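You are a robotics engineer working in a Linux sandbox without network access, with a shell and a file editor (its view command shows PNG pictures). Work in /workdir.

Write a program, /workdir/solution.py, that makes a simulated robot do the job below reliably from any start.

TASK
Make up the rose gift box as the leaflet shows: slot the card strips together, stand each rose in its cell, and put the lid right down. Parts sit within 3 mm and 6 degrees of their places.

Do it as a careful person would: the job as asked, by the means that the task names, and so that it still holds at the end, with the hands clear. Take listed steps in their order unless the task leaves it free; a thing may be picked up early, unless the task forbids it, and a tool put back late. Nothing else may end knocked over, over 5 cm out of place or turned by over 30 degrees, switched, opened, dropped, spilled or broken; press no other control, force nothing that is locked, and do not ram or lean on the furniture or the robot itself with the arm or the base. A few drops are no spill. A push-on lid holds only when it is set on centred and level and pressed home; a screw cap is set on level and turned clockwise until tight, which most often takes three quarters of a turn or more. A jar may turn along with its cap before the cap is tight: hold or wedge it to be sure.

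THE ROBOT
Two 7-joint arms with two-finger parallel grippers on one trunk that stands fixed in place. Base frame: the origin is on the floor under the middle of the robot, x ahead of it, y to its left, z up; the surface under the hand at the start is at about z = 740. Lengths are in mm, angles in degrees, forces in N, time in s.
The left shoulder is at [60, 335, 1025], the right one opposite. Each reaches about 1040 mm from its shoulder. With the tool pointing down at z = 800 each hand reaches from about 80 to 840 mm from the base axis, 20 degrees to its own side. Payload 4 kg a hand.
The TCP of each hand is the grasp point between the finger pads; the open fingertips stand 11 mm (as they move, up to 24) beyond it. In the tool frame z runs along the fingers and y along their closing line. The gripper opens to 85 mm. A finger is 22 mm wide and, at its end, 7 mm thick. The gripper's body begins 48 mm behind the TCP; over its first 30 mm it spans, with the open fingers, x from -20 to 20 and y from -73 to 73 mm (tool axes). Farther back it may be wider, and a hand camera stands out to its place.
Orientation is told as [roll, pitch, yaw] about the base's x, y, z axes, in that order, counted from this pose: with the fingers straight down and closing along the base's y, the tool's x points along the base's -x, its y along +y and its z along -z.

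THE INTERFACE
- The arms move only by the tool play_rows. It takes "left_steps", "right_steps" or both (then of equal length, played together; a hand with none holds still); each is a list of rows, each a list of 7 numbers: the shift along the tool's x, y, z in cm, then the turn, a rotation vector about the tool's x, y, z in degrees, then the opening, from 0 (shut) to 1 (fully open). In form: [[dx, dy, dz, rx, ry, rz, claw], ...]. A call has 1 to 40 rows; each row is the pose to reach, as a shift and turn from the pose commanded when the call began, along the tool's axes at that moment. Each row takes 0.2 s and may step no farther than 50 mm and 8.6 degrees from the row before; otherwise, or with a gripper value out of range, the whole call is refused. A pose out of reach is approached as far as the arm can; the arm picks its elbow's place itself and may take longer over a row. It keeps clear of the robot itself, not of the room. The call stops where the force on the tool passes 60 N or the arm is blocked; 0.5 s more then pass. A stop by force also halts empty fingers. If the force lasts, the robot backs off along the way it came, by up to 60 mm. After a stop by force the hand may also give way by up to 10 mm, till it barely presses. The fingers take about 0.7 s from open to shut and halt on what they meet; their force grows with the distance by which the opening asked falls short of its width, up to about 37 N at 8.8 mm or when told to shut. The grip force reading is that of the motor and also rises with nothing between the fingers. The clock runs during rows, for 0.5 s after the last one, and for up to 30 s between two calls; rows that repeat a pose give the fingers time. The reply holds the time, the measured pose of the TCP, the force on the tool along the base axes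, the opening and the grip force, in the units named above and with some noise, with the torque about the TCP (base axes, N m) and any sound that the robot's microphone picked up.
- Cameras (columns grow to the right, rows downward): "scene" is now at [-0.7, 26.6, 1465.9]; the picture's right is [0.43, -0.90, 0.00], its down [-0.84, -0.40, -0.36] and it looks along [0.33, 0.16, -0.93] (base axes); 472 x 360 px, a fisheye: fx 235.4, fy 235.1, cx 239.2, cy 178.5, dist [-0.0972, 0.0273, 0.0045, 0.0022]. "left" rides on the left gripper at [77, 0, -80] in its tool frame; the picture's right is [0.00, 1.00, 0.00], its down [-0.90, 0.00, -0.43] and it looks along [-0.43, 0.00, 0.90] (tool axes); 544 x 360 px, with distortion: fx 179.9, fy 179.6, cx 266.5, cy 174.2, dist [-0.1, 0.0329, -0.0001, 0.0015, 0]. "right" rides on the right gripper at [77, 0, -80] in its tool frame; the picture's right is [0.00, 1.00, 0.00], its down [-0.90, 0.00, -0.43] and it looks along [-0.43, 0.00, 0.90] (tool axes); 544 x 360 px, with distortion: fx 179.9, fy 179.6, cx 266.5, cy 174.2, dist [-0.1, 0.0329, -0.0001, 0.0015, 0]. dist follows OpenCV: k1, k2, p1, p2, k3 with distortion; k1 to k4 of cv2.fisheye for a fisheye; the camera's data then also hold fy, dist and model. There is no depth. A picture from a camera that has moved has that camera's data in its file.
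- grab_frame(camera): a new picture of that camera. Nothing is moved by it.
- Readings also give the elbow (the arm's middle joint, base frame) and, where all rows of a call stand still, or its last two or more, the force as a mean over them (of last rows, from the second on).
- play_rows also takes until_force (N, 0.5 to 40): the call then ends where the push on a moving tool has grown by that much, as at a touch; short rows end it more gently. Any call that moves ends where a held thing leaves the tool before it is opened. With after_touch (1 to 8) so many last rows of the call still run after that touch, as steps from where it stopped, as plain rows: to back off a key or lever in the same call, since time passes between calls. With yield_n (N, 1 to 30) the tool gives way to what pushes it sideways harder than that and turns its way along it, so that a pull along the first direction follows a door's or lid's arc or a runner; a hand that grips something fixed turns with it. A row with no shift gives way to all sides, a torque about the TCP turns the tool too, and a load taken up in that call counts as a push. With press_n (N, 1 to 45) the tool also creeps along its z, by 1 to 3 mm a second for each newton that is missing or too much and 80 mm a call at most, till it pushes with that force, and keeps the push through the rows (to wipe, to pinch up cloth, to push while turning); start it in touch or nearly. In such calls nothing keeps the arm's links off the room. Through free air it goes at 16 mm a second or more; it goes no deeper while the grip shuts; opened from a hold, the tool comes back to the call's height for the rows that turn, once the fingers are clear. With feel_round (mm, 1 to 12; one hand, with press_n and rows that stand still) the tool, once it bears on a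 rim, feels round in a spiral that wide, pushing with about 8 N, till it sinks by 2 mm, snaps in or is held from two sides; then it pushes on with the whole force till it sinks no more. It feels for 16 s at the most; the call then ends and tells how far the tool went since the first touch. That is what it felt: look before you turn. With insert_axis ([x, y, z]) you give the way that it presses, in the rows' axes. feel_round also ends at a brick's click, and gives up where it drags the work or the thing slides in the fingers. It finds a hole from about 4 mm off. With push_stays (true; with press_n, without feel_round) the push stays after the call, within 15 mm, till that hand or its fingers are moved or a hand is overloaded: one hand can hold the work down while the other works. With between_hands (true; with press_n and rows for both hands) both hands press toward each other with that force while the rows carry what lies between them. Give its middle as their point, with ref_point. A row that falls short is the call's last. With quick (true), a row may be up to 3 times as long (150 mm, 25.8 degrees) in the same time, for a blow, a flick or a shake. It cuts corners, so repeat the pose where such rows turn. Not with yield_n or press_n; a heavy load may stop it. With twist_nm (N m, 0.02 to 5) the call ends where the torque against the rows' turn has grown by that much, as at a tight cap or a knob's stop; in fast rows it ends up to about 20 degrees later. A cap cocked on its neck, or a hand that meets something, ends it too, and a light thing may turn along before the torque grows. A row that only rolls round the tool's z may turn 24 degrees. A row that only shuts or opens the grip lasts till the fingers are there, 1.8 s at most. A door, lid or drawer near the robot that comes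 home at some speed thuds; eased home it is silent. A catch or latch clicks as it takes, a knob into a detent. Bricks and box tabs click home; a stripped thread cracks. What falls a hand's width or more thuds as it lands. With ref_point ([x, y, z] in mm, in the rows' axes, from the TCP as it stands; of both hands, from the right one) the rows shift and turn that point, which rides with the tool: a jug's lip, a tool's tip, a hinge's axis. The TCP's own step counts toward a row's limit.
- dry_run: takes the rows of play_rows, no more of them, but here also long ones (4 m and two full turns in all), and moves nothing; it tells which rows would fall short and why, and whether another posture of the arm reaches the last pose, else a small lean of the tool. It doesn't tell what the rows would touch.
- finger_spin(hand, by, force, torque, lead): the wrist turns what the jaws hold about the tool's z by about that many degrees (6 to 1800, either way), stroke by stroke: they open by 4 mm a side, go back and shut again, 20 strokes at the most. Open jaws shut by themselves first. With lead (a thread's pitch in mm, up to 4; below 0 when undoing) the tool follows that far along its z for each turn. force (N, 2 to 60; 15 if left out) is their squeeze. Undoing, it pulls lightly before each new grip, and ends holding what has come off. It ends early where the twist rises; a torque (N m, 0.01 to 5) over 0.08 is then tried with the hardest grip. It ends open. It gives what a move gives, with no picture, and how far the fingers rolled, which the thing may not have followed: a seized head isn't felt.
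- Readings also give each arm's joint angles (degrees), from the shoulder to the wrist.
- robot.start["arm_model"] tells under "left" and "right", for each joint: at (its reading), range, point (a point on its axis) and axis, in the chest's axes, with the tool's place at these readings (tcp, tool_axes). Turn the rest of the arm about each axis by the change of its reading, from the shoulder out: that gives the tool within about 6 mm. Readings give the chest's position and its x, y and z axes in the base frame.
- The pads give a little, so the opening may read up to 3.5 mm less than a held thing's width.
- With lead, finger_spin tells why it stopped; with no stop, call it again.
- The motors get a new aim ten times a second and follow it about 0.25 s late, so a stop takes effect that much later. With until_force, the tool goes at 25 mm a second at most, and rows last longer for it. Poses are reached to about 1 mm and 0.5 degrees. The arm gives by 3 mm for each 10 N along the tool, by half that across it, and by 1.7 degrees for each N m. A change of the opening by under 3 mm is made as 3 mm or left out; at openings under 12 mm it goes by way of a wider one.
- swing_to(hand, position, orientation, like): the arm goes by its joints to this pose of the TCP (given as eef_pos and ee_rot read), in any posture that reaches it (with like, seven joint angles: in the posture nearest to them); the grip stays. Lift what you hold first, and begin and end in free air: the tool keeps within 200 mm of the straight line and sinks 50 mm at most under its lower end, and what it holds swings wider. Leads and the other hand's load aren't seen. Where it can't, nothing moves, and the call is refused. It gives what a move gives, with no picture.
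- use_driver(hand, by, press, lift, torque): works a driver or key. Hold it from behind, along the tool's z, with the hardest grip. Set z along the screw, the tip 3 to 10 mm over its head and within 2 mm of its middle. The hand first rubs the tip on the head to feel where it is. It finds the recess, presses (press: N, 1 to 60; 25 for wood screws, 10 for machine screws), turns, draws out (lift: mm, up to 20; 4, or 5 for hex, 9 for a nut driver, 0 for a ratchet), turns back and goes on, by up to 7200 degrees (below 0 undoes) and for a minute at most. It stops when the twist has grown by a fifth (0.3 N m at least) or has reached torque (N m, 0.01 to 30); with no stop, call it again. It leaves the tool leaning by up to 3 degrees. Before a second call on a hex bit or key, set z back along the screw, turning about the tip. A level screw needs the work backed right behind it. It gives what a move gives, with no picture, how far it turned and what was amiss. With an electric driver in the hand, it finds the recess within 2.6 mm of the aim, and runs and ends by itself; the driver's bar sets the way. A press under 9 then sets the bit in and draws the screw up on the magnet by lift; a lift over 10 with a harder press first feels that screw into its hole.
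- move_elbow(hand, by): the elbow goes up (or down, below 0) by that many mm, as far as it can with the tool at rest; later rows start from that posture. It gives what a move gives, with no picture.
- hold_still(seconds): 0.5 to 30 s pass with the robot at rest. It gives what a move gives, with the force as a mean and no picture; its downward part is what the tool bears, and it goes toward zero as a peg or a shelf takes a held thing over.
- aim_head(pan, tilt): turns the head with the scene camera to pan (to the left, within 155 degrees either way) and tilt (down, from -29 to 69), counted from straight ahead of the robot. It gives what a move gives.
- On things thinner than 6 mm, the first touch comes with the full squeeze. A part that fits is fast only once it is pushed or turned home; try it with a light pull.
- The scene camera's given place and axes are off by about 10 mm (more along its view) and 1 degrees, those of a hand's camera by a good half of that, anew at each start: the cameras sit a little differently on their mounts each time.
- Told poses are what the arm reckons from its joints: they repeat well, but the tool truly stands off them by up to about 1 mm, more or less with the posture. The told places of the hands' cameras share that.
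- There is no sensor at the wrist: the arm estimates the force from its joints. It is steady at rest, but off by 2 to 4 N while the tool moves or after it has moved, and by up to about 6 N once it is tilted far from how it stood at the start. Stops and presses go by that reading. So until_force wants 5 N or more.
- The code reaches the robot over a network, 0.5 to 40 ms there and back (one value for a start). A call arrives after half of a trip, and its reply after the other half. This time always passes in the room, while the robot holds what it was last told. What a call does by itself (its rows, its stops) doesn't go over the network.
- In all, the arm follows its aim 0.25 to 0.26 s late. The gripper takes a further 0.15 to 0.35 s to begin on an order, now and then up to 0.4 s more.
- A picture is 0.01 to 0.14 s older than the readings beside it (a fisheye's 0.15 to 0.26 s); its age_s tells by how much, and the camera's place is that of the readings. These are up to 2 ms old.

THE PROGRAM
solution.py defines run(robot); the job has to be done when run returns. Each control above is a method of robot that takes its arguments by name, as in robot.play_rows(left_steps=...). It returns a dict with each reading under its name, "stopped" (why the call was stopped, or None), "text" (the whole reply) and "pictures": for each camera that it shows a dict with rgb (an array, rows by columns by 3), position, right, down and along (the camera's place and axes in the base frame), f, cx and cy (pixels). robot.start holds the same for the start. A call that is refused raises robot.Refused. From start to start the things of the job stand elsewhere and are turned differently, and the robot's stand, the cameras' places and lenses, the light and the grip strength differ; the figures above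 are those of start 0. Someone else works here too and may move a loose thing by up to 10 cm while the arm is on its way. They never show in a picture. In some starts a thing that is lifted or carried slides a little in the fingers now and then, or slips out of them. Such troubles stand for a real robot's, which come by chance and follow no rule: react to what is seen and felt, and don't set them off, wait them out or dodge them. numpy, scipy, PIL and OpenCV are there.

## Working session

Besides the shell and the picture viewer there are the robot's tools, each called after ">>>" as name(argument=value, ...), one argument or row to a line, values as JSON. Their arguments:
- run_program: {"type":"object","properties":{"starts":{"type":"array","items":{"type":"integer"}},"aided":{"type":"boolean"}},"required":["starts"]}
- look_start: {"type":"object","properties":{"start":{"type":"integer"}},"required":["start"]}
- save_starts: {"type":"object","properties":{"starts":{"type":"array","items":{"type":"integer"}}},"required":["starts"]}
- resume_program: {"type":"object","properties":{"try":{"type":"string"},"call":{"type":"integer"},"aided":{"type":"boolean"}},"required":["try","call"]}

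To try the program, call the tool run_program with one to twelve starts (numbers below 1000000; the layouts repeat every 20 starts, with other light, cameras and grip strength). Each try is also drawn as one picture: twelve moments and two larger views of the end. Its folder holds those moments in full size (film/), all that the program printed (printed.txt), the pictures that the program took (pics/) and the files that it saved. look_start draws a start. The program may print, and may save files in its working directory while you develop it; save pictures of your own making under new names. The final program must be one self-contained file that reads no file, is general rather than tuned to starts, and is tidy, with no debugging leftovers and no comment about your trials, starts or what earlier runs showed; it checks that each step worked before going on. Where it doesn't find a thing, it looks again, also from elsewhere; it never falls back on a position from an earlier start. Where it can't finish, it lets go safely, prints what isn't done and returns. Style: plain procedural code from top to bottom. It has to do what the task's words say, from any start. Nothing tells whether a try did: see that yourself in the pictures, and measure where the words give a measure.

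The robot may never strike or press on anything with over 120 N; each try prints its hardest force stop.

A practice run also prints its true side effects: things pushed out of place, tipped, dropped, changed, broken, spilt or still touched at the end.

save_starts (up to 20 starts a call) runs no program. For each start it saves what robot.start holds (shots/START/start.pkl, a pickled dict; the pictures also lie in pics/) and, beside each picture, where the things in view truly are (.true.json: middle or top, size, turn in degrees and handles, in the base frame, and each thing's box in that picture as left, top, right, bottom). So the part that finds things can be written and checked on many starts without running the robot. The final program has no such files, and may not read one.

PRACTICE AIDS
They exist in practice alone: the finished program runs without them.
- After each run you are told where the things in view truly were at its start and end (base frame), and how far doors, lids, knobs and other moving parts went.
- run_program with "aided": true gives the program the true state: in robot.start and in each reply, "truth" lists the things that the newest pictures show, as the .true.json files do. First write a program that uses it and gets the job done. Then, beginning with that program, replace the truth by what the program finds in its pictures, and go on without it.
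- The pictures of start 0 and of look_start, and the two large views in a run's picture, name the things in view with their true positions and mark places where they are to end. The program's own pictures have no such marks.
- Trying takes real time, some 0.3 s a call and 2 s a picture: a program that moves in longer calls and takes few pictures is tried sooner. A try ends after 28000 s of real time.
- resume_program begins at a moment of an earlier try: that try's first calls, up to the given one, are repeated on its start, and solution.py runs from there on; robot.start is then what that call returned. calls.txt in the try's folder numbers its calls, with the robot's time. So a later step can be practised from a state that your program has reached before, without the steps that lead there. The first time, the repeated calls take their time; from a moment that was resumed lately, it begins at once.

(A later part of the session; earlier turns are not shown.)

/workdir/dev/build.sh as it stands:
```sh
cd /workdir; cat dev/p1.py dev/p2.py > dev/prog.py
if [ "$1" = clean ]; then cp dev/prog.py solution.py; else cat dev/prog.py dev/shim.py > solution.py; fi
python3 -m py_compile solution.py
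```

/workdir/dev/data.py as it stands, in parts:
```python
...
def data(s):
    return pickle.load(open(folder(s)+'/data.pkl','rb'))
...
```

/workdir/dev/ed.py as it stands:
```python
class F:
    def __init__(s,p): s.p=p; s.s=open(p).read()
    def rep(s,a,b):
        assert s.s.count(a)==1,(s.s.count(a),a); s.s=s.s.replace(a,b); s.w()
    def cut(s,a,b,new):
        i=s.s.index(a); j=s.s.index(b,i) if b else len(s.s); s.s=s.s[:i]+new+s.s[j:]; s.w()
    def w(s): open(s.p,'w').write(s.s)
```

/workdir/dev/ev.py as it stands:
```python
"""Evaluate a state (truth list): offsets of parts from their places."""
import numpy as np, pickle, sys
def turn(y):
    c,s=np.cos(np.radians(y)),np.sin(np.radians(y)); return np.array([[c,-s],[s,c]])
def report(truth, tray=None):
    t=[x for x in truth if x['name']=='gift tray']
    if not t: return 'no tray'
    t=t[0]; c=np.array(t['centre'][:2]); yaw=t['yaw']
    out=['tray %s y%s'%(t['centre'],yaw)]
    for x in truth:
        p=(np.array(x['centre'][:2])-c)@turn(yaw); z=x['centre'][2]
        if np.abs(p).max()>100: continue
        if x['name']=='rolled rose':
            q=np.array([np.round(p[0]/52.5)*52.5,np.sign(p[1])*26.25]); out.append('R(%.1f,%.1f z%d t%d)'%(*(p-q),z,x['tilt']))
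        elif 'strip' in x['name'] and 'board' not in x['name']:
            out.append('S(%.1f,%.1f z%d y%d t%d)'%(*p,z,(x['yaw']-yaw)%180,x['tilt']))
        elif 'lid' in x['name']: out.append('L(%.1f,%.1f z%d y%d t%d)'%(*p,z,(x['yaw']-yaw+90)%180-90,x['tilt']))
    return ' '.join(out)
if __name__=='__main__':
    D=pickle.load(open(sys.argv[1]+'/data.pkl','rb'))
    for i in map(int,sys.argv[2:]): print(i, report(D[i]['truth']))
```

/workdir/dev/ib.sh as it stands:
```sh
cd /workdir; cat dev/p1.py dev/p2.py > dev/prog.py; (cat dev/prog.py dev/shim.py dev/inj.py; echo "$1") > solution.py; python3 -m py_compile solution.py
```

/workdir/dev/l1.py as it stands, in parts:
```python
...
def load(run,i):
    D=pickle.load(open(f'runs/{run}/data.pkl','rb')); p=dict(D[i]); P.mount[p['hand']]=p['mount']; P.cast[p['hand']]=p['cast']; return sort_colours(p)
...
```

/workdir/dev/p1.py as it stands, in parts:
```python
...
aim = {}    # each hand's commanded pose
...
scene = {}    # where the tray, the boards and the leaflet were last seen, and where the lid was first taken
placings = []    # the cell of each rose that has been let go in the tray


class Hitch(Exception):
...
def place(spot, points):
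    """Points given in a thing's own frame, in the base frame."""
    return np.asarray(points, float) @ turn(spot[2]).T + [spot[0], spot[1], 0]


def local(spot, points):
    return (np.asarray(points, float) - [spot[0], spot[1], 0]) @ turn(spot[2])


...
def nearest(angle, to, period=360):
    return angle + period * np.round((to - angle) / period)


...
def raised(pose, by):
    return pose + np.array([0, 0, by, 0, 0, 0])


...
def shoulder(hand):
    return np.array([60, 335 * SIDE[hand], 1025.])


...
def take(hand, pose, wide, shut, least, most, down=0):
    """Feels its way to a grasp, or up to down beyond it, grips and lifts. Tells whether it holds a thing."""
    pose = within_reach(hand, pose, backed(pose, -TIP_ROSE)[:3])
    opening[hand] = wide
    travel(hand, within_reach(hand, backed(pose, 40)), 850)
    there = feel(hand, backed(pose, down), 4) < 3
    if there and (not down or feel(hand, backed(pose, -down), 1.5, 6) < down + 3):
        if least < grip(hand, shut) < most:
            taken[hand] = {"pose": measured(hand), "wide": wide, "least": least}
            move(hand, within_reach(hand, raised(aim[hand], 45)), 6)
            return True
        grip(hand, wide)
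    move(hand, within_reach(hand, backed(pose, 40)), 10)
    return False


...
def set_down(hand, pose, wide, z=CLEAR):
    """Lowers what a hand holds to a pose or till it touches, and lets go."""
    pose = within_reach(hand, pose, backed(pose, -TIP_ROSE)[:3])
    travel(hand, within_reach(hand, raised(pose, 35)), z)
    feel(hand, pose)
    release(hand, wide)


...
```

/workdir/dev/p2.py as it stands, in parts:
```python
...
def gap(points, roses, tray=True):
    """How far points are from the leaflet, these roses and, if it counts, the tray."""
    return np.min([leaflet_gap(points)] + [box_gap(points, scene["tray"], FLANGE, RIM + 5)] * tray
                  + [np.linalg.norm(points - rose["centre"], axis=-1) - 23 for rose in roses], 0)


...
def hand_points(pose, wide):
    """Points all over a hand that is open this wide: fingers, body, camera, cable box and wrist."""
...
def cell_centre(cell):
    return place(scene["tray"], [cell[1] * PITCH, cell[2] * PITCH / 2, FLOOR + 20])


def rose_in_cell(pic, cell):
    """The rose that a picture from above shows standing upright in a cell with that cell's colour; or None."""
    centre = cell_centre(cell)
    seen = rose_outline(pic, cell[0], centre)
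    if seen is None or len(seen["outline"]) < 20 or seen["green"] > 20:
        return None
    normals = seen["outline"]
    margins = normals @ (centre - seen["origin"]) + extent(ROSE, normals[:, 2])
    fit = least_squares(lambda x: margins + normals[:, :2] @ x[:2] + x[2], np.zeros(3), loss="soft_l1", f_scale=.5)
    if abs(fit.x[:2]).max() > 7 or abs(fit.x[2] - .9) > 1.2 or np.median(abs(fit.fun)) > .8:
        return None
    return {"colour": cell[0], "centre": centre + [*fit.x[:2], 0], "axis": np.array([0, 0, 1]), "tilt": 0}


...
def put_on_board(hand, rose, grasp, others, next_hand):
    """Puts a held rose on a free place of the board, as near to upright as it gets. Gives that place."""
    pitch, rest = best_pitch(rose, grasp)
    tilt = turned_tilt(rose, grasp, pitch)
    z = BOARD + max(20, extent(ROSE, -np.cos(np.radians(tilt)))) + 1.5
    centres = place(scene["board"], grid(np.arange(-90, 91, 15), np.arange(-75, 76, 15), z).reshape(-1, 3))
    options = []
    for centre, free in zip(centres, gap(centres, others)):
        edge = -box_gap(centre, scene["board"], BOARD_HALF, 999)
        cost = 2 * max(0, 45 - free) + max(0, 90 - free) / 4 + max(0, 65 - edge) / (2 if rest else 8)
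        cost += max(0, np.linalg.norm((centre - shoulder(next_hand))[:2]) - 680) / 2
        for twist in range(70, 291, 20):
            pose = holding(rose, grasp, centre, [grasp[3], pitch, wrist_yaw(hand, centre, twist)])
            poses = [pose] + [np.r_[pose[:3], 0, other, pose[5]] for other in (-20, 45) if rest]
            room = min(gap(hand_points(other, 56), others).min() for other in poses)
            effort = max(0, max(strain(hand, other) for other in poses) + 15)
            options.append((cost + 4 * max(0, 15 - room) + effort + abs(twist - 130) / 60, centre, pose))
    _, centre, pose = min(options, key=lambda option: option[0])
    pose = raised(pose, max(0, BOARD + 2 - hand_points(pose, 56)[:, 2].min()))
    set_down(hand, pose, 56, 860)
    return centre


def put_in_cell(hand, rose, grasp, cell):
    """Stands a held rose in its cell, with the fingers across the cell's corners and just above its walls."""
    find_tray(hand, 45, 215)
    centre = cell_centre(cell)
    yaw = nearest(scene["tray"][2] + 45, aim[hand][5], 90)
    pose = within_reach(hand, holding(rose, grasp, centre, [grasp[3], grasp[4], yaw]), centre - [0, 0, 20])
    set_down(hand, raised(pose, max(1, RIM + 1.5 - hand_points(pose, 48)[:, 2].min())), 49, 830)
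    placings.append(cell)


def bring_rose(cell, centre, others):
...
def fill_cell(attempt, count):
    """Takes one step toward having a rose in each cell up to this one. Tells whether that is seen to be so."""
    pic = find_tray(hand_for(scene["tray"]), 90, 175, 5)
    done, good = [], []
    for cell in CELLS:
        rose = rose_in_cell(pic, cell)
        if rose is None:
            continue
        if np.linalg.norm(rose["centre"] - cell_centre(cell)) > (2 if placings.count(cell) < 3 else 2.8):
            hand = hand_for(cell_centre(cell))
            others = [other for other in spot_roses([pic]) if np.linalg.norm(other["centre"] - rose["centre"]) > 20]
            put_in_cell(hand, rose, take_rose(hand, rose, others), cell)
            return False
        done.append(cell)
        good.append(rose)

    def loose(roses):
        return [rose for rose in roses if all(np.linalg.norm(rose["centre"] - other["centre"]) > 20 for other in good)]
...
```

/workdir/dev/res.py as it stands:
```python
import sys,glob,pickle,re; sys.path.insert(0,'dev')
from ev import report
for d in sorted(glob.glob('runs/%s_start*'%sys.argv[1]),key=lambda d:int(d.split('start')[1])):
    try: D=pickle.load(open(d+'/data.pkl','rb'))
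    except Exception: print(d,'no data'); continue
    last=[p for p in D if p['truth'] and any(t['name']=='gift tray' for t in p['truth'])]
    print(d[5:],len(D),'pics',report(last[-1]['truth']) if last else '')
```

```bash
cd /workdir && python3 dev/res.py 020 | cut -c1-330; grep -n HITCH runs/020_start*/log.txt | cut -c6-170; grep -n -B14 -A3 "HITCH" runs/020_start15/log.txt | tail -19 | cut -c1-210
```

```text
020_start3 180 pics tray [612.0, 81.0, 755.0] y119.0 S(0.0,0.0 z757 y0 t0) S(-26.4,-0.2 z757 y90 t0) S(26.4,0.2 z757 y90 t0) R(-0.1,0.6 z764 t0) R(0.3,1.0 z764 t0) R(0.4,0.3 z764 t0) R(0.1,0.6 z764 t0) R(0.7,0.7 z764 t0) R(-0.3,0.8 z764 t0) L(-0.5,-0.9 z779 y0 t0)
020_start4 155 pics tray [664.0, 151.0, 755.0] y-58.0 S(0.0,0.0 z757 y0 t0) S(-25.5,0.6 z757 y90 t0) S(26.9,-0.3 z757 y89 t0) R(-0.3,-1.6 z764 t0) R(0.1,-1.6 z764 t0) R(-0.2,-1.1 z764 t0) R(-0.8,-0.6 z764 t0) R(-0.8,-1.5 z764 t0) R(0.1,-0.6 z764 t0) L(0.5,0.8 z779 y0 t0)
020_start10 128 pics tray [591.0, 20.0, 755.0] y97.0 S(0.0,0.0 z757 y0 t0) S(26.2,-0.2 z757 y90 t0) S(-26.2,0.2 z757 y89 t0) R(-0.2,0.7 z764 t0) R(-0.7,1.0 z764 t0) R(0.2,0.5 z764 t0) R(-0.9,1.6 z764 t0) R(-0.2,0.1 z764 t0) R(-0.5,1.4 z764 t0) L(-1.1,-0.9 z779 y0 t0)
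020_start11 137 pics tray [626.0, 59.0, 755.0] y-137.0 S(0.0,0.0 z757 y1 t0) S(26.2,0.2 z757 y90 t0) S(-25.4,-0.9 z757 y91 t0) R(-0.0,-0.5 z764 t0) R(-0.2,-1.5 z764 t0) R(-0.3,-1.1 z764 t0) R(0.4,-1.7 z764 t0) R(0.9,-0.6 z764 t0) R(0.1,-0.9 z764 t0) L(-0.7,0.7 z779 y0 t0)
020_start12 116 pics tray [660.0, 11.0, 755.0] y178.0 S(0.0,0.0 z757 y0 t0) S(27.0,0.9 z757 y90 t0) S(-26.0,0.1 z757 y90 t0) R(0.4,0.1 z764 t0) R(0.1,-0.2 z764 t0) R(1.6,-0.3 z764 t0) R(2.4,0.5 z764 t0) R(0.9,0.3 z764 t0) R(1.6,-0.0 z764 t0) L(0.0,0.0 z779 y0 t0)
020_start13 118 pics tray [451.0, -112.0, 755.0] y18.0 S(0.0,0.0 z757 y0 t0) S(-26.6,-0.8 z757 y90 t0) S(26.2,-0.1 z757 y90 t0) R(0.2,0.7 z764 t0) R(-0.1,0.0 z764 t0) R(-0.1,0.2 z764 t0) R(-0.8,0.1 z764 t0) R(-1.1,-0.6 z764 t0) R(0.1,0.2 z764 t0) L(1.0,-0.3 z779 y0 t0)
020_start14 114 pics tray [517.0, 45.0, 755.0] y-160.0 S(0.9,-0.3 z757 y0 t0) S(26.9,0.8 z757 y89 t0) S(-25.6,-0.2 z757 y90 t0) R(1.3,-0.2 z764 t0) R(-0.1,-0.3 z764 t0) R(0.4,-0.8 z764 t0) R(0.5,0.5 z764 t0) R(-0.2,-0.6 z764 t0) R(0.5,-0.5 z764 t0) L(0.0,0.0 z779 y-1 t0)
020_start15 171 pics tray [515.0, -1.0, 755.0] y58.0 S(0.0,0.0 z757 y0 t0) S(26.9,0.3 z757 y90 t0) S(-25.5,-0.6 z757 y91 t0) R(0.7,-0.2 z764 t0) R(-0.1,-0.6 z764 t0) R(0.2,-0.2 z764 t0) R(0.2,-1.1 z764 t0)
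020_start10/log.txt:332:      HITCH 239 r [580.5, 29.0, 884.1, 0.0, 0.0, -38.6] [596.9, -68.5, 882.3, -0.1, -0.1, -63.0] w 13.9 it has slipped out of the hand
020_start15/log.txt:57:      HITCH 46 l [511.4, -5.8, 866.0, 0.0, 0.0, 58.5] [450.5, 174.0, 865.1, 0.1, -0.2, 81.2] w 0.0 it has slipped out of the hand
020_start15/log.txt:602:      HITCH 426 r [396.6, -346.4, 860.0, 0.1, 45.0, -130.8] [398.5, -345.6, 859.9, 0.3, 19.1, -184.4] w 14.1 it has slipped out of the hand
020_start3/log.txt:54:      HITCH 44 l [486.7, 389.5, 827.7, 0.0, 0.0, 110.5] [486.9, 389.4, 827.8, 0.2, 0.1, 110.5] w 0.0 it has slipped out of the hand
020_start3/log.txt:840:      HITCH 588 r [472.1, -282.9, 860.0, -3.1, 45.0, -121.6] [554.5, -240.5, 860.2, -2.9, 26.5, -142.0] w 13.6 it has slipped out of the hand
020_start3/log.txt:898:      HITCH 630 r [595.9, 84.3, 884.1, 0.0, 0.0, -15.8] [582.1, 42.3, 883.0, -0.3, 0.1, -28.0] w 13.6 it has slipped out of the hand
020_start4/log.txt:158:      HITCH 119 l [504.7, 549.7, 838.3, 0.0, 0.0, 161.0] [505.3, 550.1, 817.6, 0.3, -0.2, 160.8] w 0.0 it has slipped out of the hand
--
588-      414 r [402.4, -339.9, 860.5, -0.1, 0.1, -130.8] e [0.0, -0.6, 0.6, -0.1, 0.1, -0.2] F [-0.1, -0.6, 0.9] w 56.1 
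589-      415 r [374.7, -412.0, 860.5, 0.0, 0.0, -110.8] e [-0.1, -0.1, -0.1, 0.0, 0.0, 0.2] F [-1.0, -1.3, 0.4] w 85.3 
590-    pic 114 call 416
591-      417 r [411.6, -315.3, 854.8, 0.0, 0.0, -110.8] e [-0.2, 0.6, -0.0, -0.1, -0.1, 0.1] F [0.4, -2.4, 0.5] w 85.3 
592-    pic 115 call 418
593-   fit_rose [[401.4, -340.3, 777.5], 81.5]
594-   plan_grasp -> [401.7, -344.4, 788.8, 0.0, -20.0, -265.9]
595-      420 r [402.6, -358.1, 850.0, 0.0, -20.0, -265.9] e [-0.0, -0.2, -0.2, 0.0, 0.1, -0.3] F [0.2, -0.2, 0.3] w 56.5 
596-      421 r [402.6, -358.1, 826.4, 0.0, -20.0, -265.9] e [-0.0, -0.4, -0.8, 0.1, 0.1, -0.1] F [-0.8, -1.3, 2.5] w 56.5 
597-      422 r [401.7, -344.4, 788.8, 0.0, -20.0, -265.9] e [-0.9, 0.5, -0.2, 0.1, 0.1, -0.1] F [0.8, -0.9, 2.0] w 56.5 
598-      423 r [401.7, -344.4, 788.8, 0.0, -20.0, -265.9] e [0.2, 0.0, -0.0, 0.1, 0.1, -0.1] F [0.4, -1.0, 1.2] w 41.6  H:rolled r[1, 0, 14] y121 t76
599-      424 r [401.7, -344.4, 833.8, 0.0, -20.0, -265.9] e [0.0, -0.4, -0.0, 0.1, 0.1, -0.1] F [0.3, -1.5, 1.1] w 41.6  H:rolled r[1, -1, 14] y121 t75
600-   take_rose -> [401.9, -344.4, 788.8, 0.1, -19.9, -266.0]
601-      425 r [401.7, -344.4, 860.0, 0.0, -20.0, -265.9] e [-0.4, -0.5, 0.0, 0.1, 0.1, -0.0] F [-0.8, -1.6, 1.4] w 41.6  H:rolled r[1, 0, 14] y121 t75
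602:      HITCH 426 r [396.6, -346.4, 860.0, 0.1, 45.0, -130.8] [398.5, -345.6, 859.9, 0.3, 19.1, -184.4] w 14.1 it has slipped out of the hand
603-      427 r [398.5, -345.6, 950.0, 0.3, 19.1, -184.4] e [0.2, 0.4, -0.6, 0.0, 0.0, -0.1] F [-0.3, -0.7, 0.7] w 14.1  heard: thud
604-== fill_cell 1 4 t 660.8 calls 428
605-      429 r [568.4, -33.4, 864.3, 0.0, 0.0, -31.7] e [-0.3, 0.3, -0.2, 0.0, 0.1, -0.1] F [-1.0, -1.9, 1.8] w 85.3 
```

View /workdir/runs/020_start15/film.png

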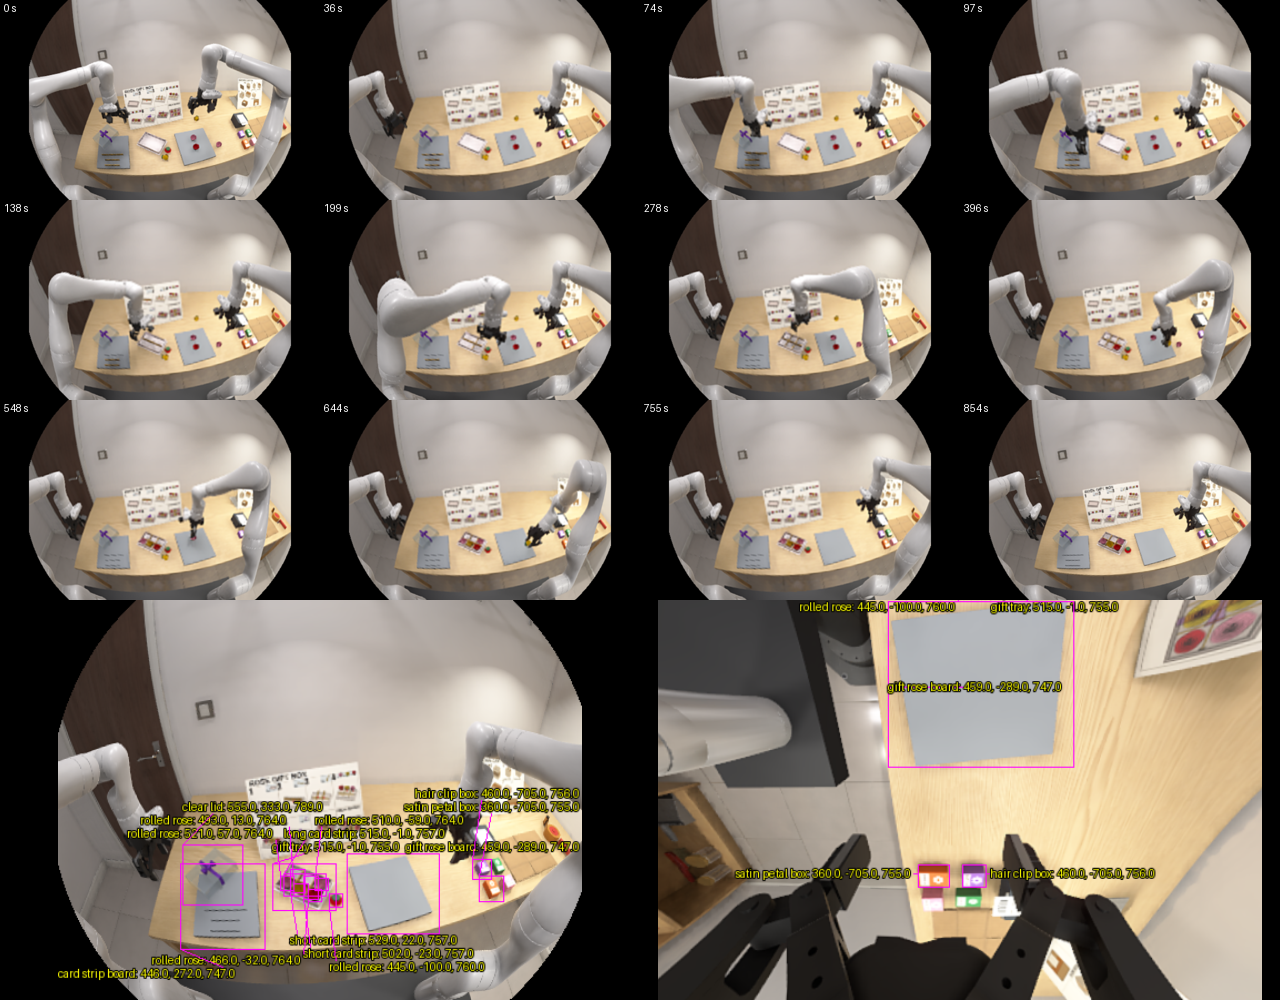

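```bash
cd /workdir && cat > dev/slips.py <<'E'
import sys,re,glob,pickle,numpy as np
np.set_printoptions(suppress=True,precision=0,linewidth=200)
for pat in sys.argv[1:]:
  for d in sorted(glob.glob('runs/%s_start*'%pat)):
    try: D=pickle.load(open(d+'/data.pkl','rb'))
    except Exception: continue
    for l in open(d+'/log.txt'):
        m=re.match(r'\s+HITCH (\d+) (\w) (\[.*?\]) (\[.*?\]) w (\S+) it has slipped',l)
        if not m: continue
        c=int(m[1]); at=np.array(eval(m[4])); w=float(m[5])
        before=[p for p in D if p['call']<c and p['truth']]; after=[p for p in D if p['call']>c and p['truth']][:7]
        old=[t for p in before[-12:] for t in p['truth']]
        def new(t): return all(np.linalg.norm(np.array(t['centre'])-o['centre'])>4 for o in old if o['name']==t['name'])
        cand=[t for p in after for t in p['truth'] if new(t) and (('rose' in t['name'] and 'board' not in t['name']) if w>8 else t['name'].endswith(('strip','lid')))]
        t=min(cand,key=lambda t:np.linalg.norm(t['centre'][:2]-at[:2])) if cand else None
        print(d[5:],c,at[:3],'->',t and (t['name'][:5],np.array(t['centre']),np.array(t['centre'][:2])-at[:2],'t%d'%t['tilt']))
E
python3 dev/slips.py '01[6-9]' 020 | sed 's/array//g; s/\.//g'
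```

```text
018_start1 167 [629 140 812] -> None
018_start1 187 [654 124 775] -> None
019_start0 90 [496 420 866] -> None
019_start0 173 [511 285 865] -> ('short', ([481, 331, 767]), ([-30,  46]), 't0')
019_start10 138 [545 200 866] -> ('short', ([518, 235, 767]), ([-27,  35]), 't0')
019_start3 764 [659  45 838] -> ('rolle', ([653,  49, 765]), ([-6,  4]), 't90')
019_start4 280 [571 -56 882] -> ('rolle', ([ 540, -111,  774]), ([-31, -55]), 't0')
019_start4 308 [ 509 -172  860] -> ('rolle', ([ 517, -159,  774]), ([ 8, 13]), 't0')
019_start4 734 [ 494 -158  860] -> ('rolle', ([ 494, -157,  774]), ([0, 1]), 't0')
019_start8 206 [553  -1 883] -> ('rolle', ([ 564, -111,  764]), ([  11, -110]), 't125')
019_start8 472 [ 477 -166  881] -> ('rolle', ([ 411, -220,  775]), ([-66, -54]), 't79')
019_start8 515 [ 415 -295  856] -> ('rolle', ([ 400, -322,  774]), ([-15, -27]), 't0')
019_start8 607 [ 532 -151  860] -> ('rolle', ([551, -97, 760]), ([19, 54]), 't0')
019_start8 726 [600 265 884] -> ('clear', ([611, 285, 788]), ([11, 20]), 't8')
019_start8 883 [ 430 -258  860] -> ('rolle', ([ 440, -221,  775]), ([10, 37]), 't81')
020_start10 239 [597 -68 882] -> ('rolle', ([ 605, -125,  760]), ([  8, -56]), 't0')
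020_start15 46 [450 174 865] -> ('long ', ([426, 241, 767]), ([-24,  67]), 't1')
020_start15 426 [ 398 -346  860] -> ('rolle', ([ 161, -341,   20]), ([-238,    5]), 't180')
020_start3 44 [487 389 828] -> None
020_start3 588 [ 554 -240  860] -> ('rolle', ([ 581, -222,  774]), ([26, 18]), 't64')
020_start3 630 [582  42 883] -> ('rolle', ([551,  29, 760]), ([-31, -13]), 't180')
020_start4 119 [505 550 818] -> None
```

```bash
cd /workdir && for s in 3 4 10 11 12 13 14; do echo -n "$s: "; grep "   cell" runs/020_start$s/log.txt | tail -6 | sed 's/   cell //; s/, /,/g' | tr '\n' ' '; echo -n " re-takes: "; grep -c "put_in_cell" runs/020_start$s/log.txt; done; grep -h "lid_is_down\|insert_strip" runs/020_start*/log.txt | sort | uniq -c; grep -n -B12 "put_in_cell" runs/020_start12/log.txt | sed -n 1,13p | cut -c1-170; grep -n -A9 "== fill_cell 0 2" runs/020_start10/log.txt | head -3 | cut -c1-150;  grep -n "fit_rose\|plan_grasp\|take_rose\|== fill" runs/020_start10/log.txt | sed -n 12,28p | cut -c1-120
```

```text
3: r [-1,1] [0.5,-0.2] y [0,1] [-0.5,-1.7] p [1,1] [0.9,-0.4] p [-1,-1] [-0.8,-0.4] y [0,-1] [0.4,-1.3] r [1,-1] [0.2,-1.0]  re-takes: 9
4: r [-1,1] [0.2,-1.2] y [0,1] [-0.1,-0.4] p [1,1] [0.2,-0.7] p [-1,-1] [-1.1,-1.5] y [0,-1] [-0.8,-1.3] r [1,-1] [0.6,-1.5]  re-takes: 7
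10: r [-1,1] [-0.2,-0.3] y [0,1] [0.9,-0.7] p [1,1] [1.2,-0.5] p [-1,-1] [-0.3,-0.7] y [0,-1] [0.7,-0.8] r [1,-1] [0.9,-1.1]  re-takes: 6
11: r [-1,1] [-0.3,1.4] y [0,1] [-0.2,0.8] p [1,1] [-0.3,1.0] p [-1,-1] [-0.7,0.2] y [0,-1] [0.4,0.8] r [1,-1] [0.1,-0.3]  re-takes: 6
12: r [-1,1] [-0.7,0.0] y [0,1] [-1.0,-0.2] p [1,1] [-1.3,0.6] p [-1,-1] [-1.4,0.1] y [0,-1] [-0.0,-0.2] r [1,-1] [-1.1,0.1]  re-takes: 6
13: r [-1,1] [-0.9,1.2] y [0,1] [-1.4,-0.4] p [1,1] [-0.1,0.0] p [-1,-1] [-1.1,0.0] y [0,-1] [-0.0,-0.7] r [1,-1] [0.3,-0.3]  re-takes: 6
14: r [-1,1] [-1.5,0.4] y [0,1] [-0.0,0.7] p [1,1] [-0.2,-0.3] p [-1,-1] [-1.0,0.1] y [0,-1] [1.1,0.4] r [1,-1] [-0.2,-0.2]  re-takes: 6
      1    insert_strip -> False
     25    insert_strip -> True
      7    lid_is_down -> True
281-   take_rose -> [653.6, -120.3, 799.2, 0.1, -0.1, -110.0]
282-      206 r [653.3, -120.5, 880.0, 0.0, 0.0, -110.1] e [0.1, -0.2, 0.7, 0.1, -0.1, 0.0] F [0.5, 1.3, -1.4] w 41.6  H:rolled r[-1, 0, 26] y88 t0
283-      207 r [667.9, 20.3, 884.5, 0.4, 2.0, -137.2] e [0.2, 0.3, 0.5, -0.0, 0.0, -0.0] F [-0.9, -0.1, 0.4] w 41.6  H:rolled r[-1, 0, 25] y88 t2
284-    pic 69 call 208 rolled ro[668.0, 20.0, 860.0] y-49.0 t2
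285-   spot_tray -> [659.9, 14.7, -3.0]
286-   track_tray -> [659.7, 11.5, -2.2]
287-   fit_tray -> [659.7, 11.5, -2.2]
288-      209 r [608.4, 40.0, 830.0, 0.1, -0.1, -137.2] e [0.4, -0.1, -0.2, 0.0, 0.0, 0.1] F [0.7, 0.7, 0.3] w 41.6  H:rolled r[-1, 0, 26] y88 t0
289-      210 r [608.4, 40.0, 828.6, 0.1, -0.1, -137.2] e [0.1, -0.4, -0.1, -0.1, 0.0, 0.1] F [1.2, 0.7, -0.5] w 41.6  H:rolled r[-1, 0, 26] y88 t0
290-      211 r [608.4, 40.0, 793.6, 0.1, -0.1, -137.2] e [0.1, -0.3, 0.2, -0.1, -0.1, 0.1] F [-0.4, 1.5, 2.5] w 41.6  H:short ca[-1, 38, 37] y45 t0
291-      212 r [608.4, 40.0, 793.6, 0.1, -0.1, -137.2] e [0.1, -0.3, 0.3, -0.1, 0.0, 0.1] F [-0.4, 1.6, 2.5] w 49.2 
292-      213 r [608.4, 40.1, 828.6, 0.1, -0.1, -137.2] e [-0.1, -0.1, 0.1, -0.1, 0.0, 0.1] F [0.9, 1.4, -0.7] w 49.6 
293:   put_in_cell -> None
390:== fill_cell 0 2 t 410.6 calls 279
391-      280 r [531.6, 12.4, 864.3, 0.0, 0.0, -173.6] e [-0.3, 0.2, 0.1, 0.0, 0.1, -0.0] F [0.5, -0.7, -2.7] w 84.7 
392-    pic 85 call 281
357:   plan_grasp -> [605.0, -125.0, 785.2, 0.0, 0.0, -108.9]
364:   take_rose -> [604.6, -125.3, 785.1, -0.2, -0.1, -109.1]
379:== fill_cell 2 1 t 396.8 calls 274
390:== fill_cell 0 2 t 410.6 calls 279
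408:   fit_rose [[553.0, -418.4, 760.7], 0.0]
409:   plan_grasp -> [553.0, -418.4, 785.7, 0.0, 0.0, -139.6]
419:== fill_cell 1 2 t 443.7 calls 300
441:   fit_rose [[463.8, -441.3, 760.6], 0.0]
442:   plan_grasp -> [463.8, -441.3, 785.6, 0.0, 0.0, -144.8]
449:   take_rose -> [463.3, -441.3, 786.1, -0.1, 0.1, -144.6]
464:== fill_cell 2 2 t 494.0 calls 332
476:== fill_cell 0 3 t 507.9 calls 337
495:   fit_rose [[643.5, -259.5, 775.1], 0.0]
496:   plan_grasp -> [643.5, -259.5, 800.1, 0.0, 0.0, -122.6]
503:   take_rose -> [643.8, -259.1, 800.6, 0.0, 0.1, -122.8]
518:== fill_cell 1 3 t 552.6 calls 365
531:== fill_cell 0 4 t 566.4 calls 370
```

```bash
cd /workdir && cat > /tmp/e.py <<'E'
import sys; sys.path.insert(0,'dev')
from ed import F
f=F('dev/p1.py')
f.rep('''placings = []    # the cell of each rose that has been let go in the tray
''','''placings = []    # the cell of each rose that has been let go in the tray
drift = np.zeros(3)    # how far roses tend to end from where they are aimed
''')
f.rep("raised(aim[hand], 45)), 6)","raised(aim[hand], 30)), 6)")
f=F('dev/p2.py')
f.rep('''    """Puts a held rose on a free place of the board, as near to upright as it gets. Gives that place."""
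''','''    """Puts a held rose on the board, well away from the table's edge and as upright as it gets. Gives that place."""
''')
f.rep('''        cost += max(0, np.linalg.norm((centre - shoulder(next_hand))[:2]) - 680) / 2
''','''        cost += max(0, np.linalg.norm((centre - shoulder(next_hand))[:2]) - 680) / 2
        cost += max(0, 45 - local(scene["board"], centre)[0]) / 5
''')
f.rep('''    set_down(hand, pose, 56, 860)
''','''    way = np.linspace(aim[hand], raised(pose, 35), 20)
    low = all(gap(hand_points(step, 56), others).min() > 28 for step in way)
    set_down(hand, pose, 56, 0 if low else 855)
''')
f.rep('''    centre = cell_centre(cell)
    yaw = nearest(scene''','''    centre = cell_centre(cell) - drift
    yaw = nearest(scene''')
f.rep('''    placings.append(cell)
''','''    placings.append(cell)
    scene["newest"] = cell
''')
f.rep('''    done, good = [], []
''','''    done, good, newest = [], [], scene.pop("newest", None)
''')
f.rep('''        if np.linalg.norm(rose["centre"] - cell_centre(cell)) > (2 if placings.count(cell) < 3 else 2.8):
''','''        offset = rose["centre"] - cell_centre(cell)
        if cell == newest:
            drift[:] += np.clip(offset, -2, 2) / 2
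        if np.linalg.norm(offset) > (2 if placings.count(cell) < 3 else 2.8):
''')
E
python3 /tmp/e.py; cat dev/inj.py; cat dev/ib.sh
```

```text
# mid-motion drops of whatever is held, made by opening the fingers
_RNG = [None]; _INJ = {'left': 0}
class _Dropper:
    def __init__(s, r): s.r = r; s.start = r.start; s.Refused = r.Refused; s.armed = {}; s.count = {}; s.was = False
    def __getattr__(s, n): return getattr(s.r, n)
    def play_rows(s, **k):
        g = _RNG[0]; key = [x for x in k if x.endswith('_steps')][0]; hand = key[:-6]; rows = k[key]
        if hand in taken and len(k) == 1:
            kind = {0: 'strip', 1: 'lid'}.get(int(taken[hand]['least'] > 5) + int(taken[hand]['least'] > 20), 'rose' if taken[hand]['least'] > 30 else None)
            if kind and s.count.get(kind, 0) < DROPS.get(kind, 0) and g.random() < len(rows) / RATE and len(rows) > 3:
                s.count[kind] = s.count.get(kind, 0) + 1
                at = int(g.integers(0, len(rows) - 2)); new = [list(x) for x in rows[:at + 4]]
                for x in new[at:]: x[6] = min(1, (width(hand) + 12) / 85)
                rep = s.r.play_rows(**{key: new}); p = np.round(rep[hand + '_eef_pos'])
                rep = s.r.play_rows(**{key: [[0, 0, -4, 0, 0, 0, new[-1][6]]] * 2 + [[0, 0, -4, 0, 0, 0, rows[0][6]]] * 4})
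                print('DROP', kind, p.astype(int).tolist()); dbg('DROP', kind, p)
                rep['stopped'] = 'dropped'; return rep
        return s.r.play_rows(**k)
_run1 = run
def run(r):
    _RNG[0] = np.random.default_rng(int(abs(r.start['left_eef_pos'][0]) * 10) + SEED)
    _run1(_Dropper(r))
cd /workdir; cat dev/p1.py dev/p2.py > dev/prog.py; (cat dev/prog.py dev/shim.py dev/inj.py; echo "$1") > solution.py; python3 -m py_compile solution.py
```

```bash
cd /workdir && sh dev/build.sh
```

```text
(no output)
```

>>> run_program(
  starts=[15,16,17,18,19,1,2,5],
  aided=true,
)

```text
start 15: the program ran to its end; ended at 841 s after 527 calls; force stops 0; side effects: none; picture: runs/021_start15/film.png
truly, at the start (base frame, mm): gift tray middle [514.0, 0.0, 755.0], turned 58.0 degrees; long card strip middle [415.0, 270.0, 757.0], turned -86.0 degrees; short card strip middle [375.0, 267.0, 757.0], turned -86.0 degrees; short card strip middle [336.0, 264.0, 757.0], turned -86.0 degrees; rolled rose middle [445.0, -100.0, 760.0], turned 85.0 degrees; rolled rose middle [390.0, -76.0, 761.0], turned -174.0 degrees; rolled rose middle [509.0, -284.0, 774.0], turned -85.0 degrees; rolled rose middle [421.0, -462.0, 760.0], turned 92.0 degrees; rolled rose middle [696.0, -363.0, 761.0], turned 61.0 degrees; rolled rose middle [430.0, -283.0, 774.0], turned -72.0 degrees; clear lid middle [555.0, 333.0, 789.0], turned 144.0 degrees; card strip board middle [445.0, 272.0, 747.0], turned -86.0 degrees; gift rose board middle [459.0, -289.0, 747.0], turned -85.0 degrees; gift box leaflet middle [776.0, -33.0, 873.0], turned -79.0 degrees
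truly, at the end (base frame, mm): gift tray middle [515.0, 0.0, 755.0], turned 58.0 degrees; long card strip middle [515.0, 0.0, 757.0], turned -122.0 degrees; short card strip middle [529.0, 22.0, 757.0], turned -32.0 degrees; short card strip middle [501.0, -22.0, 757.0], turned -31.0 degrees; rolled rose middle [565.0, 30.0, 764.0], turned -77.0 degrees; rolled rose middle [538.0, -13.0, 764.0], turned 79.0 degrees; rolled rose middle [509.0, -59.0, 764.0], turned -37.0 degrees; rolled rose middle [520.0, 57.0, 764.0], turned 166.0 degrees; rolled rose middle [493.0, 14.0, 764.0], turned 97.0 degrees; rolled rose middle [465.0, -32.0, 764.0], turned -28.0 degrees; clear lid middle [515.0, -1.0, 779.0], turned 59.0 degrees; gift rose board middle [459.0, -289.0, 747.0], turned -85.0 degrees; card strip board middle [445.0, 272.0, 747.0], turned -86.0 degrees; satin petal box middle [360.0, -705.0, 755.0], turned -91.0 degrees; hair clip box middle [460.0, -705.0, 756.0], turned -90.0 degrees
The gift box is made up.

start 16: the program ran to its end; ended at 697 s after 464 calls; force stops 0; side effects: none; picture: runs/021_start16/film.png
truly, at the start (base frame, mm): gift tray middle [508.0, 26.0, 755.0], turned -4.0 degrees; long card strip middle [392.0, 277.0, 757.0], turned -79.0 degrees; short card strip middle [352.0, 269.0, 757.0], turned -79.0 degrees; short card strip middle [313.0, 261.0, 757.0], turned -79.0 degrees; rolled rose middle [508.0, -54.0, 760.0], turned 123.0 degrees; rolled rose middle [368.0, -107.0, 760.0], turned -180.0 degrees; rolled rose middle [482.0, -269.0, 774.0], turned -91.0 degrees; rolled rose middle [354.0, -347.0, 774.0], turned -124.0 degrees; rolled rose middle [571.0, -332.0, 774.0], turned 37.0 degrees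; rolled rose middle [411.0, -274.0, 774.0], turned -92.0 degrees; clear lid middle [494.0, 214.0, 789.0], turned 91.0 degrees; gift rose board middle [461.0, -275.0, 747.0], turned -92.0 degrees; card strip board middle [421.0, 283.0, 747.0], turned -79.0 degrees; gift box leaflet middle [728.0, 69.0, 873.0], turned -91.0 degrees
truly, at the end (base frame, mm): gift tray middle [508.0, 25.0, 755.0], turned -4.0 degrees; long card strip middle [508.0, 25.0, 757.0], turned -4.0 degrees; short card strip middle [482.0, 27.0, 757.0], turned -94.0 degrees; short card strip middle [534.0, 23.0, 757.0], turned -94.0 degrees; rolled rose middle [559.0, -4.0, 764.0], turned 85.0 degrees; rolled rose middle [506.0, -2.0, 764.0], turned 46.0 degrees; rolled rose middle [454.0, 2.0, 764.0], turned -109.0 degrees; rolled rose middle [563.0, 48.0, 764.0], turned -131.0 degrees; rolled rose middle [510.0, 51.0, 764.0], turned 28.0 degrees; rolled rose middle [457.0, 54.0, 764.0], turned -94.0 degrees; clear lid middle [509.0, 25.0, 779.0], turned 176.0 degrees; card strip board middle [421.0, 283.0, 747.0], turned -79.0 degrees; gift rose board middle [461.0, -275.0, 747.0], turned -92.0 degrees; hair clip box middle [410.0, -655.0, 756.0], turned -90.0 degrees; satin petal box middle [310.0, -655.0, 755.0], turned -91.0 degrees; shipping label middle [515.0, -700.0, 815.0], turned -90.0 degrees
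Trouble with rose 5 (yellow): it doesn't show from close by
The gift box is made up.

start 17: the program ran to its end; ended at 714 s after 461 calls; force stops 0; side effects: none; picture: runs/021_start17/film.png
truly, at the start (base frame, mm): gift tray middle [531.0, -9.0, 755.0], turned -108.0 degrees; long card strip middle [445.0, 271.0, 757.0], turned -101.0 degrees; short card strip middle [406.0, 279.0, 757.0], turned -101.0 degrees; short card strip middle [367.0, 287.0, 757.0], turned -101.0 degrees; rolled rose middle [513.0, -234.0, 774.0], turned 142.0 degrees; rolled rose middle [405.0, -215.0, 761.0], turned 168.0 degrees; rolled rose middle [503.0, -354.0, 774.0], turned 169.0 degrees; rolled rose middle [404.0, -538.0, 760.0], turned -67.0 degrees; rolled rose middle [520.0, -415.0, 774.0], turned -175.0 degrees; rolled rose middle [443.0, -346.0, 774.0], turned -88.0 degrees; clear lid middle [590.0, 343.0, 786.0], turned 16.0 degrees; card strip board middle [475.0, 265.0, 747.0], turned -101.0 degrees; gift rose board middle [493.0, -345.0, 747.0], turned -88.0 degrees; gift box leaflet middle [822.0, -47.0, 873.0], turned -107.0 degrees
truly, at the end (base frame, mm): gift tray middle [530.0, -9.0, 755.0], turned -108.0 degrees; long card strip middle [530.0, -9.0, 757.0], turned -108.0 degrees; short card strip middle [539.0, 16.0, 757.0], turned -18.0 degrees; short card strip middle [522.0, -34.0, 757.0], turned -18.0 degrees; rolled rose middle [573.0, 33.0, 764.0], turned -163.0 degrees; rolled rose middle [506.0, -1.0, 764.0], turned -146.0 degrees; rolled rose middle [522.0, 49.0, 764.0], turned -148.0 degrees; rolled rose middle [539.0, -68.0, 764.0], turned 4.0 degrees; rolled rose middle [555.0, -17.0, 764.0], turned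 -99.0 degrees; rolled rose middle [488.0, -50.0, 764.0], turned 15.0 degrees; clear lid middle [531.0, -9.0, 779.0], turned -108.0 degrees; gift rose board middle [493.0, -345.0, 747.0], turned -88.0 degrees; card strip board middle [472.0, 266.0, 747.0], turned -101.0 degrees; satin petal box middle [360.0, -705.0, 755.0], turned -91.0 degrees; hair clip box middle [460.0, -705.0, 756.0], turned -90.0 degrees
The gift box is made up.

start 18: the program ran to its end; ended at 143 s after 82 calls; force stops 0; side effects: none; picture: runs/021_start18/film.png
truly, at the start (base frame, mm): gift tray middle [629.0, -27.0, 755.0], turned -155.0 degrees; long card strip middle [530.0, 273.0, 757.0], turned -84.0 degrees; short card strip middle [490.0, 268.0, 757.0], turned -84.0 degrees; short card strip middle [450.0, 264.0, 757.0], turned -84.0 degrees; rolled rose middle [671.0, -229.0, 774.0], turned 162.0 degrees; rolled rose middle [479.0, -246.0, 774.0], turned -38.0 degrees; rolled rose middle [595.0, -306.0, 774.0], turned -115.0 degrees; rolled rose middle [536.0, -406.0, 774.0], turned 85.0 degrees; rolled rose middle [640.0, -429.0, 760.0], turned 167.0 degrees; rolled rose middle [524.0, -332.0, 774.0], turned -41.0 degrees; clear lid middle [679.0, 361.0, 785.0], turned 95.0 degrees; gift rose board middle [552.0, -305.0, 747.0], turned -82.0 degrees; card strip board middle [560.0, 276.0, 747.0], turned -84.0 degrees
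truly, at the end (base frame, mm): gift tray middle [629.0, -27.0, 755.0], turned -155.0 degrees; long card strip middle [530.0, 273.0, 757.0], turned -84.0 degrees; short card strip middle [490.0, 268.0, 757.0], turned -84.0 degrees; short card strip middle [450.0, 264.0, 757.0], turned -84.0 degrees; rolled rose middle [671.0, -229.0, 774.0], turned 162.0 degrees; rolled rose middle [479.0, -246.0, 774.0], turned -38.0 degrees; rolled rose middle [595.0, -306.0, 774.0], turned -115.0 degrees; rolled rose middle [536.0, -406.0, 774.0], turned 85.0 degrees; rolled rose middle [640.0, -429.0, 760.0], turned 167.0 degrees; rolled rose middle [524.0, -332.0, 774.0], turned -41.0 degrees; clear lid middle [679.0, 361.0, 785.0], turned 95.0 degrees; gift rose board middle [552.0, -305.0, 747.0], turned -82.0 degrees; card strip board middle [560.0, 276.0, 747.0], turned -84.0 degrees; satin petal box middle [460.0, -705.0, 755.0], turned -91.0 degrees
Not done: finding the tray for the left hand, card strip 1, card strip 2, card strip 3, finding the tray for the right hand, finding the roses, rose 1 (red), rose 2 (yellow), rose 3 (pink), rose 4 (pink), rose 5 (yellow), rose 6 (red), the lid

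start 19: the program ran to its end; ended at 634 s after 420 calls; force stops 0; side effects: none; picture: runs/021_start19/film.png
truly, at the start (base frame, mm): gift tray middle [450.0, 50.0, 755.0], turned -157.0 degrees; long card strip middle [438.0, 325.0, 757.0], turned -93.0 degrees; short card strip middle [398.0, 327.0, 757.0], turned -93.0 degrees; short card strip middle [358.0, 329.0, 757.0], turned -93.0 degrees; rolled rose middle [627.0, -162.0, 760.0], turned 117.0 degrees; rolled rose middle [450.0, -120.0, 760.0], turned 16.0 degrees; rolled rose middle [489.0, -262.0, 774.0], turned 44.0 degrees; rolled rose middle [445.0, -346.0, 774.0], turned -12.0 degrees; rolled rose middle [592.0, -320.0, 774.0], turned -38.0 degrees; rolled rose middle [425.0, -255.0, 774.0], turned -92.0 degrees; clear lid middle [579.0, 375.0, 789.0], turned -25.0 degrees; gift rose board middle [475.0, -256.0, 747.0], turned -92.0 degrees; card strip board middle [468.0, 324.0, 747.0], turned -93.0 degrees; gift box leaflet middle [818.0, 80.0, 873.0], turned -88.0 degrees
truly, at the end (base frame, mm): gift tray middle [450.0, 49.0, 755.0], turned -157.0 degrees; long card strip middle [449.0, 48.0, 757.0], turned -157.0 degrees; short card strip middle [474.0, 58.0, 757.0], turned -67.0 degrees; short card strip middle [425.0, 38.0, 757.0], turned -67.0 degrees; rolled rose middle [508.0, 46.0, 764.0], turned 117.0 degrees; rolled rose middle [439.0, 73.0, 764.0], turned 3.0 degrees; rolled rose middle [411.0, 4.0, 764.0], turned 52.0 degrees; rolled rose middle [487.0, 93.0, 764.0], turned 8.0 degrees; rolled rose middle [459.0, 24.0, 764.0], turned -22.0 degrees; rolled rose middle [391.0, 52.0, 764.0], turned -44.0 degrees; clear lid middle [450.0, 48.0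, 779.0], turned -157.0 degrees; card strip board middle [467.0, 324.0, 747.0], turned -93.0 degrees; gift rose board middle [475.0, -256.0, 747.0], turned -92.0 degrees; satin petal box middle [360.0, -605.0, 755.0], turned -91.0 degrees; hair clip box middle [460.0, -605.0, 756.0], turned -90.0 degrees; shipping label middle [565.0, -650.0, 815.0], turned -90.0 degrees
The gift box is made up.

start 1: the program ran to its end; ended at 966 s after 602 calls; force stops 0; side effects: none; picture: runs/021_start1/film.png
truly, at the start (base frame, mm): gift tray middle [648.0, 108.0, 755.0], turned 61.0 degrees; long card strip middle [566.0, 391.0, 757.0], turned -94.0 degrees; short card strip middle [527.0, 394.0, 757.0], turned -94.0 degrees; short card strip middle [487.0, 396.0, 757.0], turned -94.0 degrees; rolled rose middle [830.0, -67.0, 763.0], turned -62.0 degrees; rolled rose middle [586.0, -77.0, 774.0], turned 54.0 degrees; rolled rose middle [666.0, -180.0, 774.0], turned -88.0 degrees; rolled rose middle [553.0, -297.0, 774.0], turned 21.0 degrees; rolled rose middle [664.0, -363.0, 760.0], turned 110.0 degrees; rolled rose middle [581.0, -206.0, 774.0], turned -53.0 degrees; clear lid middle [710.0, 358.0, 789.0], turned 16.0 degrees; gift rose board middle [616.0, -182.0, 747.0], turned -88.0 degrees; card strip board middle [596.0, 389.0, 747.0], turned -94.0 degrees
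truly, at the end (base frame, mm): gift tray middle [649.0, 108.0, 755.0], turned 61.0 degrees; long card strip middle [648.0, 108.0, 757.0], turned -119.0 degrees; short card strip middle [636.0, 85.0, 757.0], turned -29.0 degrees; short card strip middle [661.0, 130.0, 757.0], turned -29.0 degrees; rolled rose middle [698.0, 141.0, 764.0], turned 0.0 degrees; rolled rose middle [671.0, 95.0, 764.0], turned 90.0 degrees; rolled rose middle [647.0, 49.0, 764.0], turned -46.0 degrees; rolled rose middle [651.0, 166.0, 764.0], turned 63.0 degrees; rolled rose middle [626.0, 120.0, 764.0], turned 151.0 degrees; rolled rose middle [600.0, 74.0, 764.0], turned -10.0 degrees; clear lid middle [649.0, 108.0, 779.0], turned -119.0 degrees; card strip board middle [595.0, 389.0, 747.0], turned -94.0 degrees; satin petal box middle [510.0, -605.0, 755.0], turned -91.0 degrees; gift rose board middle [616.0, -182.0, 747.0], turned -88.0 degrees; hair clip box middle [610.0, -605.0, 756.0], turned -90.0 degrees
Trouble with rose 5 (yellow): it has slipped out of the hand
Trouble with the lid: it has slipped out of the hand
The gift box is made up.

start 2: the program ran to its end; ended at 1699 s after 1118 calls; force stops 0; side effects: none; picture: runs/021_start2/film.png
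truly, at the start (base frame, mm): gift tray middle [570.0, 1.0, 755.0], turned -176.0 degrees; long card strip middle [478.0, 252.0, 757.0], turned -90.0 degrees; short card strip middle [438.0, 252.0, 757.0], turned -90.0 degrees; short card strip middle [398.0, 252.0, 757.0], turned -90.0 degrees; rolled rose middle [632.0, -140.0, 760.0], turned 99.0 degrees; rolled rose middle [530.0, -245.0, 774.0], turned -7.0 degrees; rolled rose middle [551.0, -339.0, 774.0], turned -13.0 degrees; rolled rose middle [442.0, -477.0, 760.0], turned -58.0 degrees; rolled rose middle [646.0, -449.0, 760.0], turned 55.0 degrees; rolled rose middle [477.0, -301.0, 774.0], turned -103.0 degrees; clear lid middle [654.0, 191.0, 785.0], turned 97.0 degrees; card strip board middle [508.0, 252.0, 747.0], turned -90.0 degrees; gift rose board middle [525.0, -312.0, 747.0], turned -103.0 degrees; gift box leaflet middle [862.0, -2.0, 873.0], turned -82.0 degrees
truly, at the end (base frame, mm): gift tray middle [570.0, -1.0, 755.0], turned -176.0 degrees; long card strip middle [570.0, -1.0, 757.0], turned -176.0 degrees; short card strip middle [596.0, 1.0, 757.0], turned -86.0 degrees; short card strip middle [544.0, -3.0, 757.0], turned -86.0 degrees; rolled rose middle [624.0, -23.0, 764.0], turned -133.0 degrees; rolled rose middle [484.0, -286.0, 774.0], turned -101.0 degrees; rolled rose middle [518.0, -30.0, 764.0], turned -19.0 degrees; rolled rose middle [619.0, 28.0, 764.0], turned 115.0 degrees; rolled rose middle [568.0, 25.0, 764.0], turned 115.0 degrees; rolled rose middle [517.0, 23.0, 764.0], turned -114.0 degrees; clear lid middle [655.0, 190.0, 785.0], turned 97.0 degrees; gift rose board middle [525.0, -312.0, 747.0], turned -103.0 degrees; card strip board middle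 [509.0, 252.0, 747.0], turned -90.0 degrees; satin petal box middle [410.0, -705.0, 755.0], turned -91.0 degrees; hair clip box middle [510.0, -705.0, 756.0], turned -90.0 degrees
Not done: rose 6 (red), the lid

start 5: the program ran to its end; ended at 771 s after 519 calls; force stops 0; side effects: none; picture: runs/021_start5/film.png
truly, at the start (base frame, mm): gift tray middle [485.0, -56.0, 755.0], turned -179.0 degrees; long card strip middle [375.0, 234.0, 757.0], turned -82.0 degrees; short card strip middle [335.0, 228.0, 757.0], turned -82.0 degrees; short card strip middle [295.0, 222.0, 757.0], turned -82.0 degrees; rolled rose middle [463.0, -134.0, 761.0], turned 158.0 degrees; rolled rose middle [347.0, -147.0, 760.0], turned -69.0 degrees; rolled rose middle [483.0, -355.0, 774.0], turned 110.0 degrees; rolled rose middle [374.0, -412.0, 774.0], turned 52.0 degrees; rolled rose middle [560.0, -448.0, 760.0], turned -172.0 degrees; rolled rose middle [390.0, -333.0, 774.0], turned -83.0 degrees; clear lid middle [534.0, 208.0, 789.0], turned 160.0 degrees; gift rose board middle [440.0, -327.0, 747.0], turned -83.0 degrees; card strip board middle [404.0, 238.0, 747.0], turned -82.0 degrees; gift box leaflet middle [758.0, -41.0, 873.0], turned -91.0 degrees
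truly, at the end (base frame, mm): gift tray middle [484.0, -57.0, 755.0], turned -179.0 degrees; long card strip middle [484.0, -57.0, 757.0], turned -179.0 degrees; short card strip middle [510.0, -57.0, 757.0], turned -89.0 degrees; short card strip middle [458.0, -58.0, 757.0], turned -89.0 degrees; rolled rose middle [537.0, -82.0, 764.0], turned 159.0 degrees; rolled rose middle [485.0, -83.0, 764.0], turned 8.0 degrees; rolled rose middle [432.0, -85.0, 764.0], turned 110.0 degrees; rolled rose middle [536.0, -29.0, 764.0], turned 63.0 degrees; rolled rose middle [483.0, -30.0, 764.0], turned 136.0 degrees; rolled rose middle [431.0, -31.0, 764.0], turned -88.0 degrees; clear lid middle [485.0, -57.0, 779.0], turned 1.0 degrees; gift rose board middle [440.0, -327.0, 747.0], turned -83.0 degrees; card strip board middle [402.0, 238.0, 747.0], turned -82.0 degrees; hair clip box middle [410.0, -705.0, 756.0], turned -90.0 degrees; satin petal box middle [310.0, -705.0, 755.0], turned -91.0 degrees; shipping label middle [515.0, -750.0, 815.0], turned -90.0 degrees
The gift box is made up.
```

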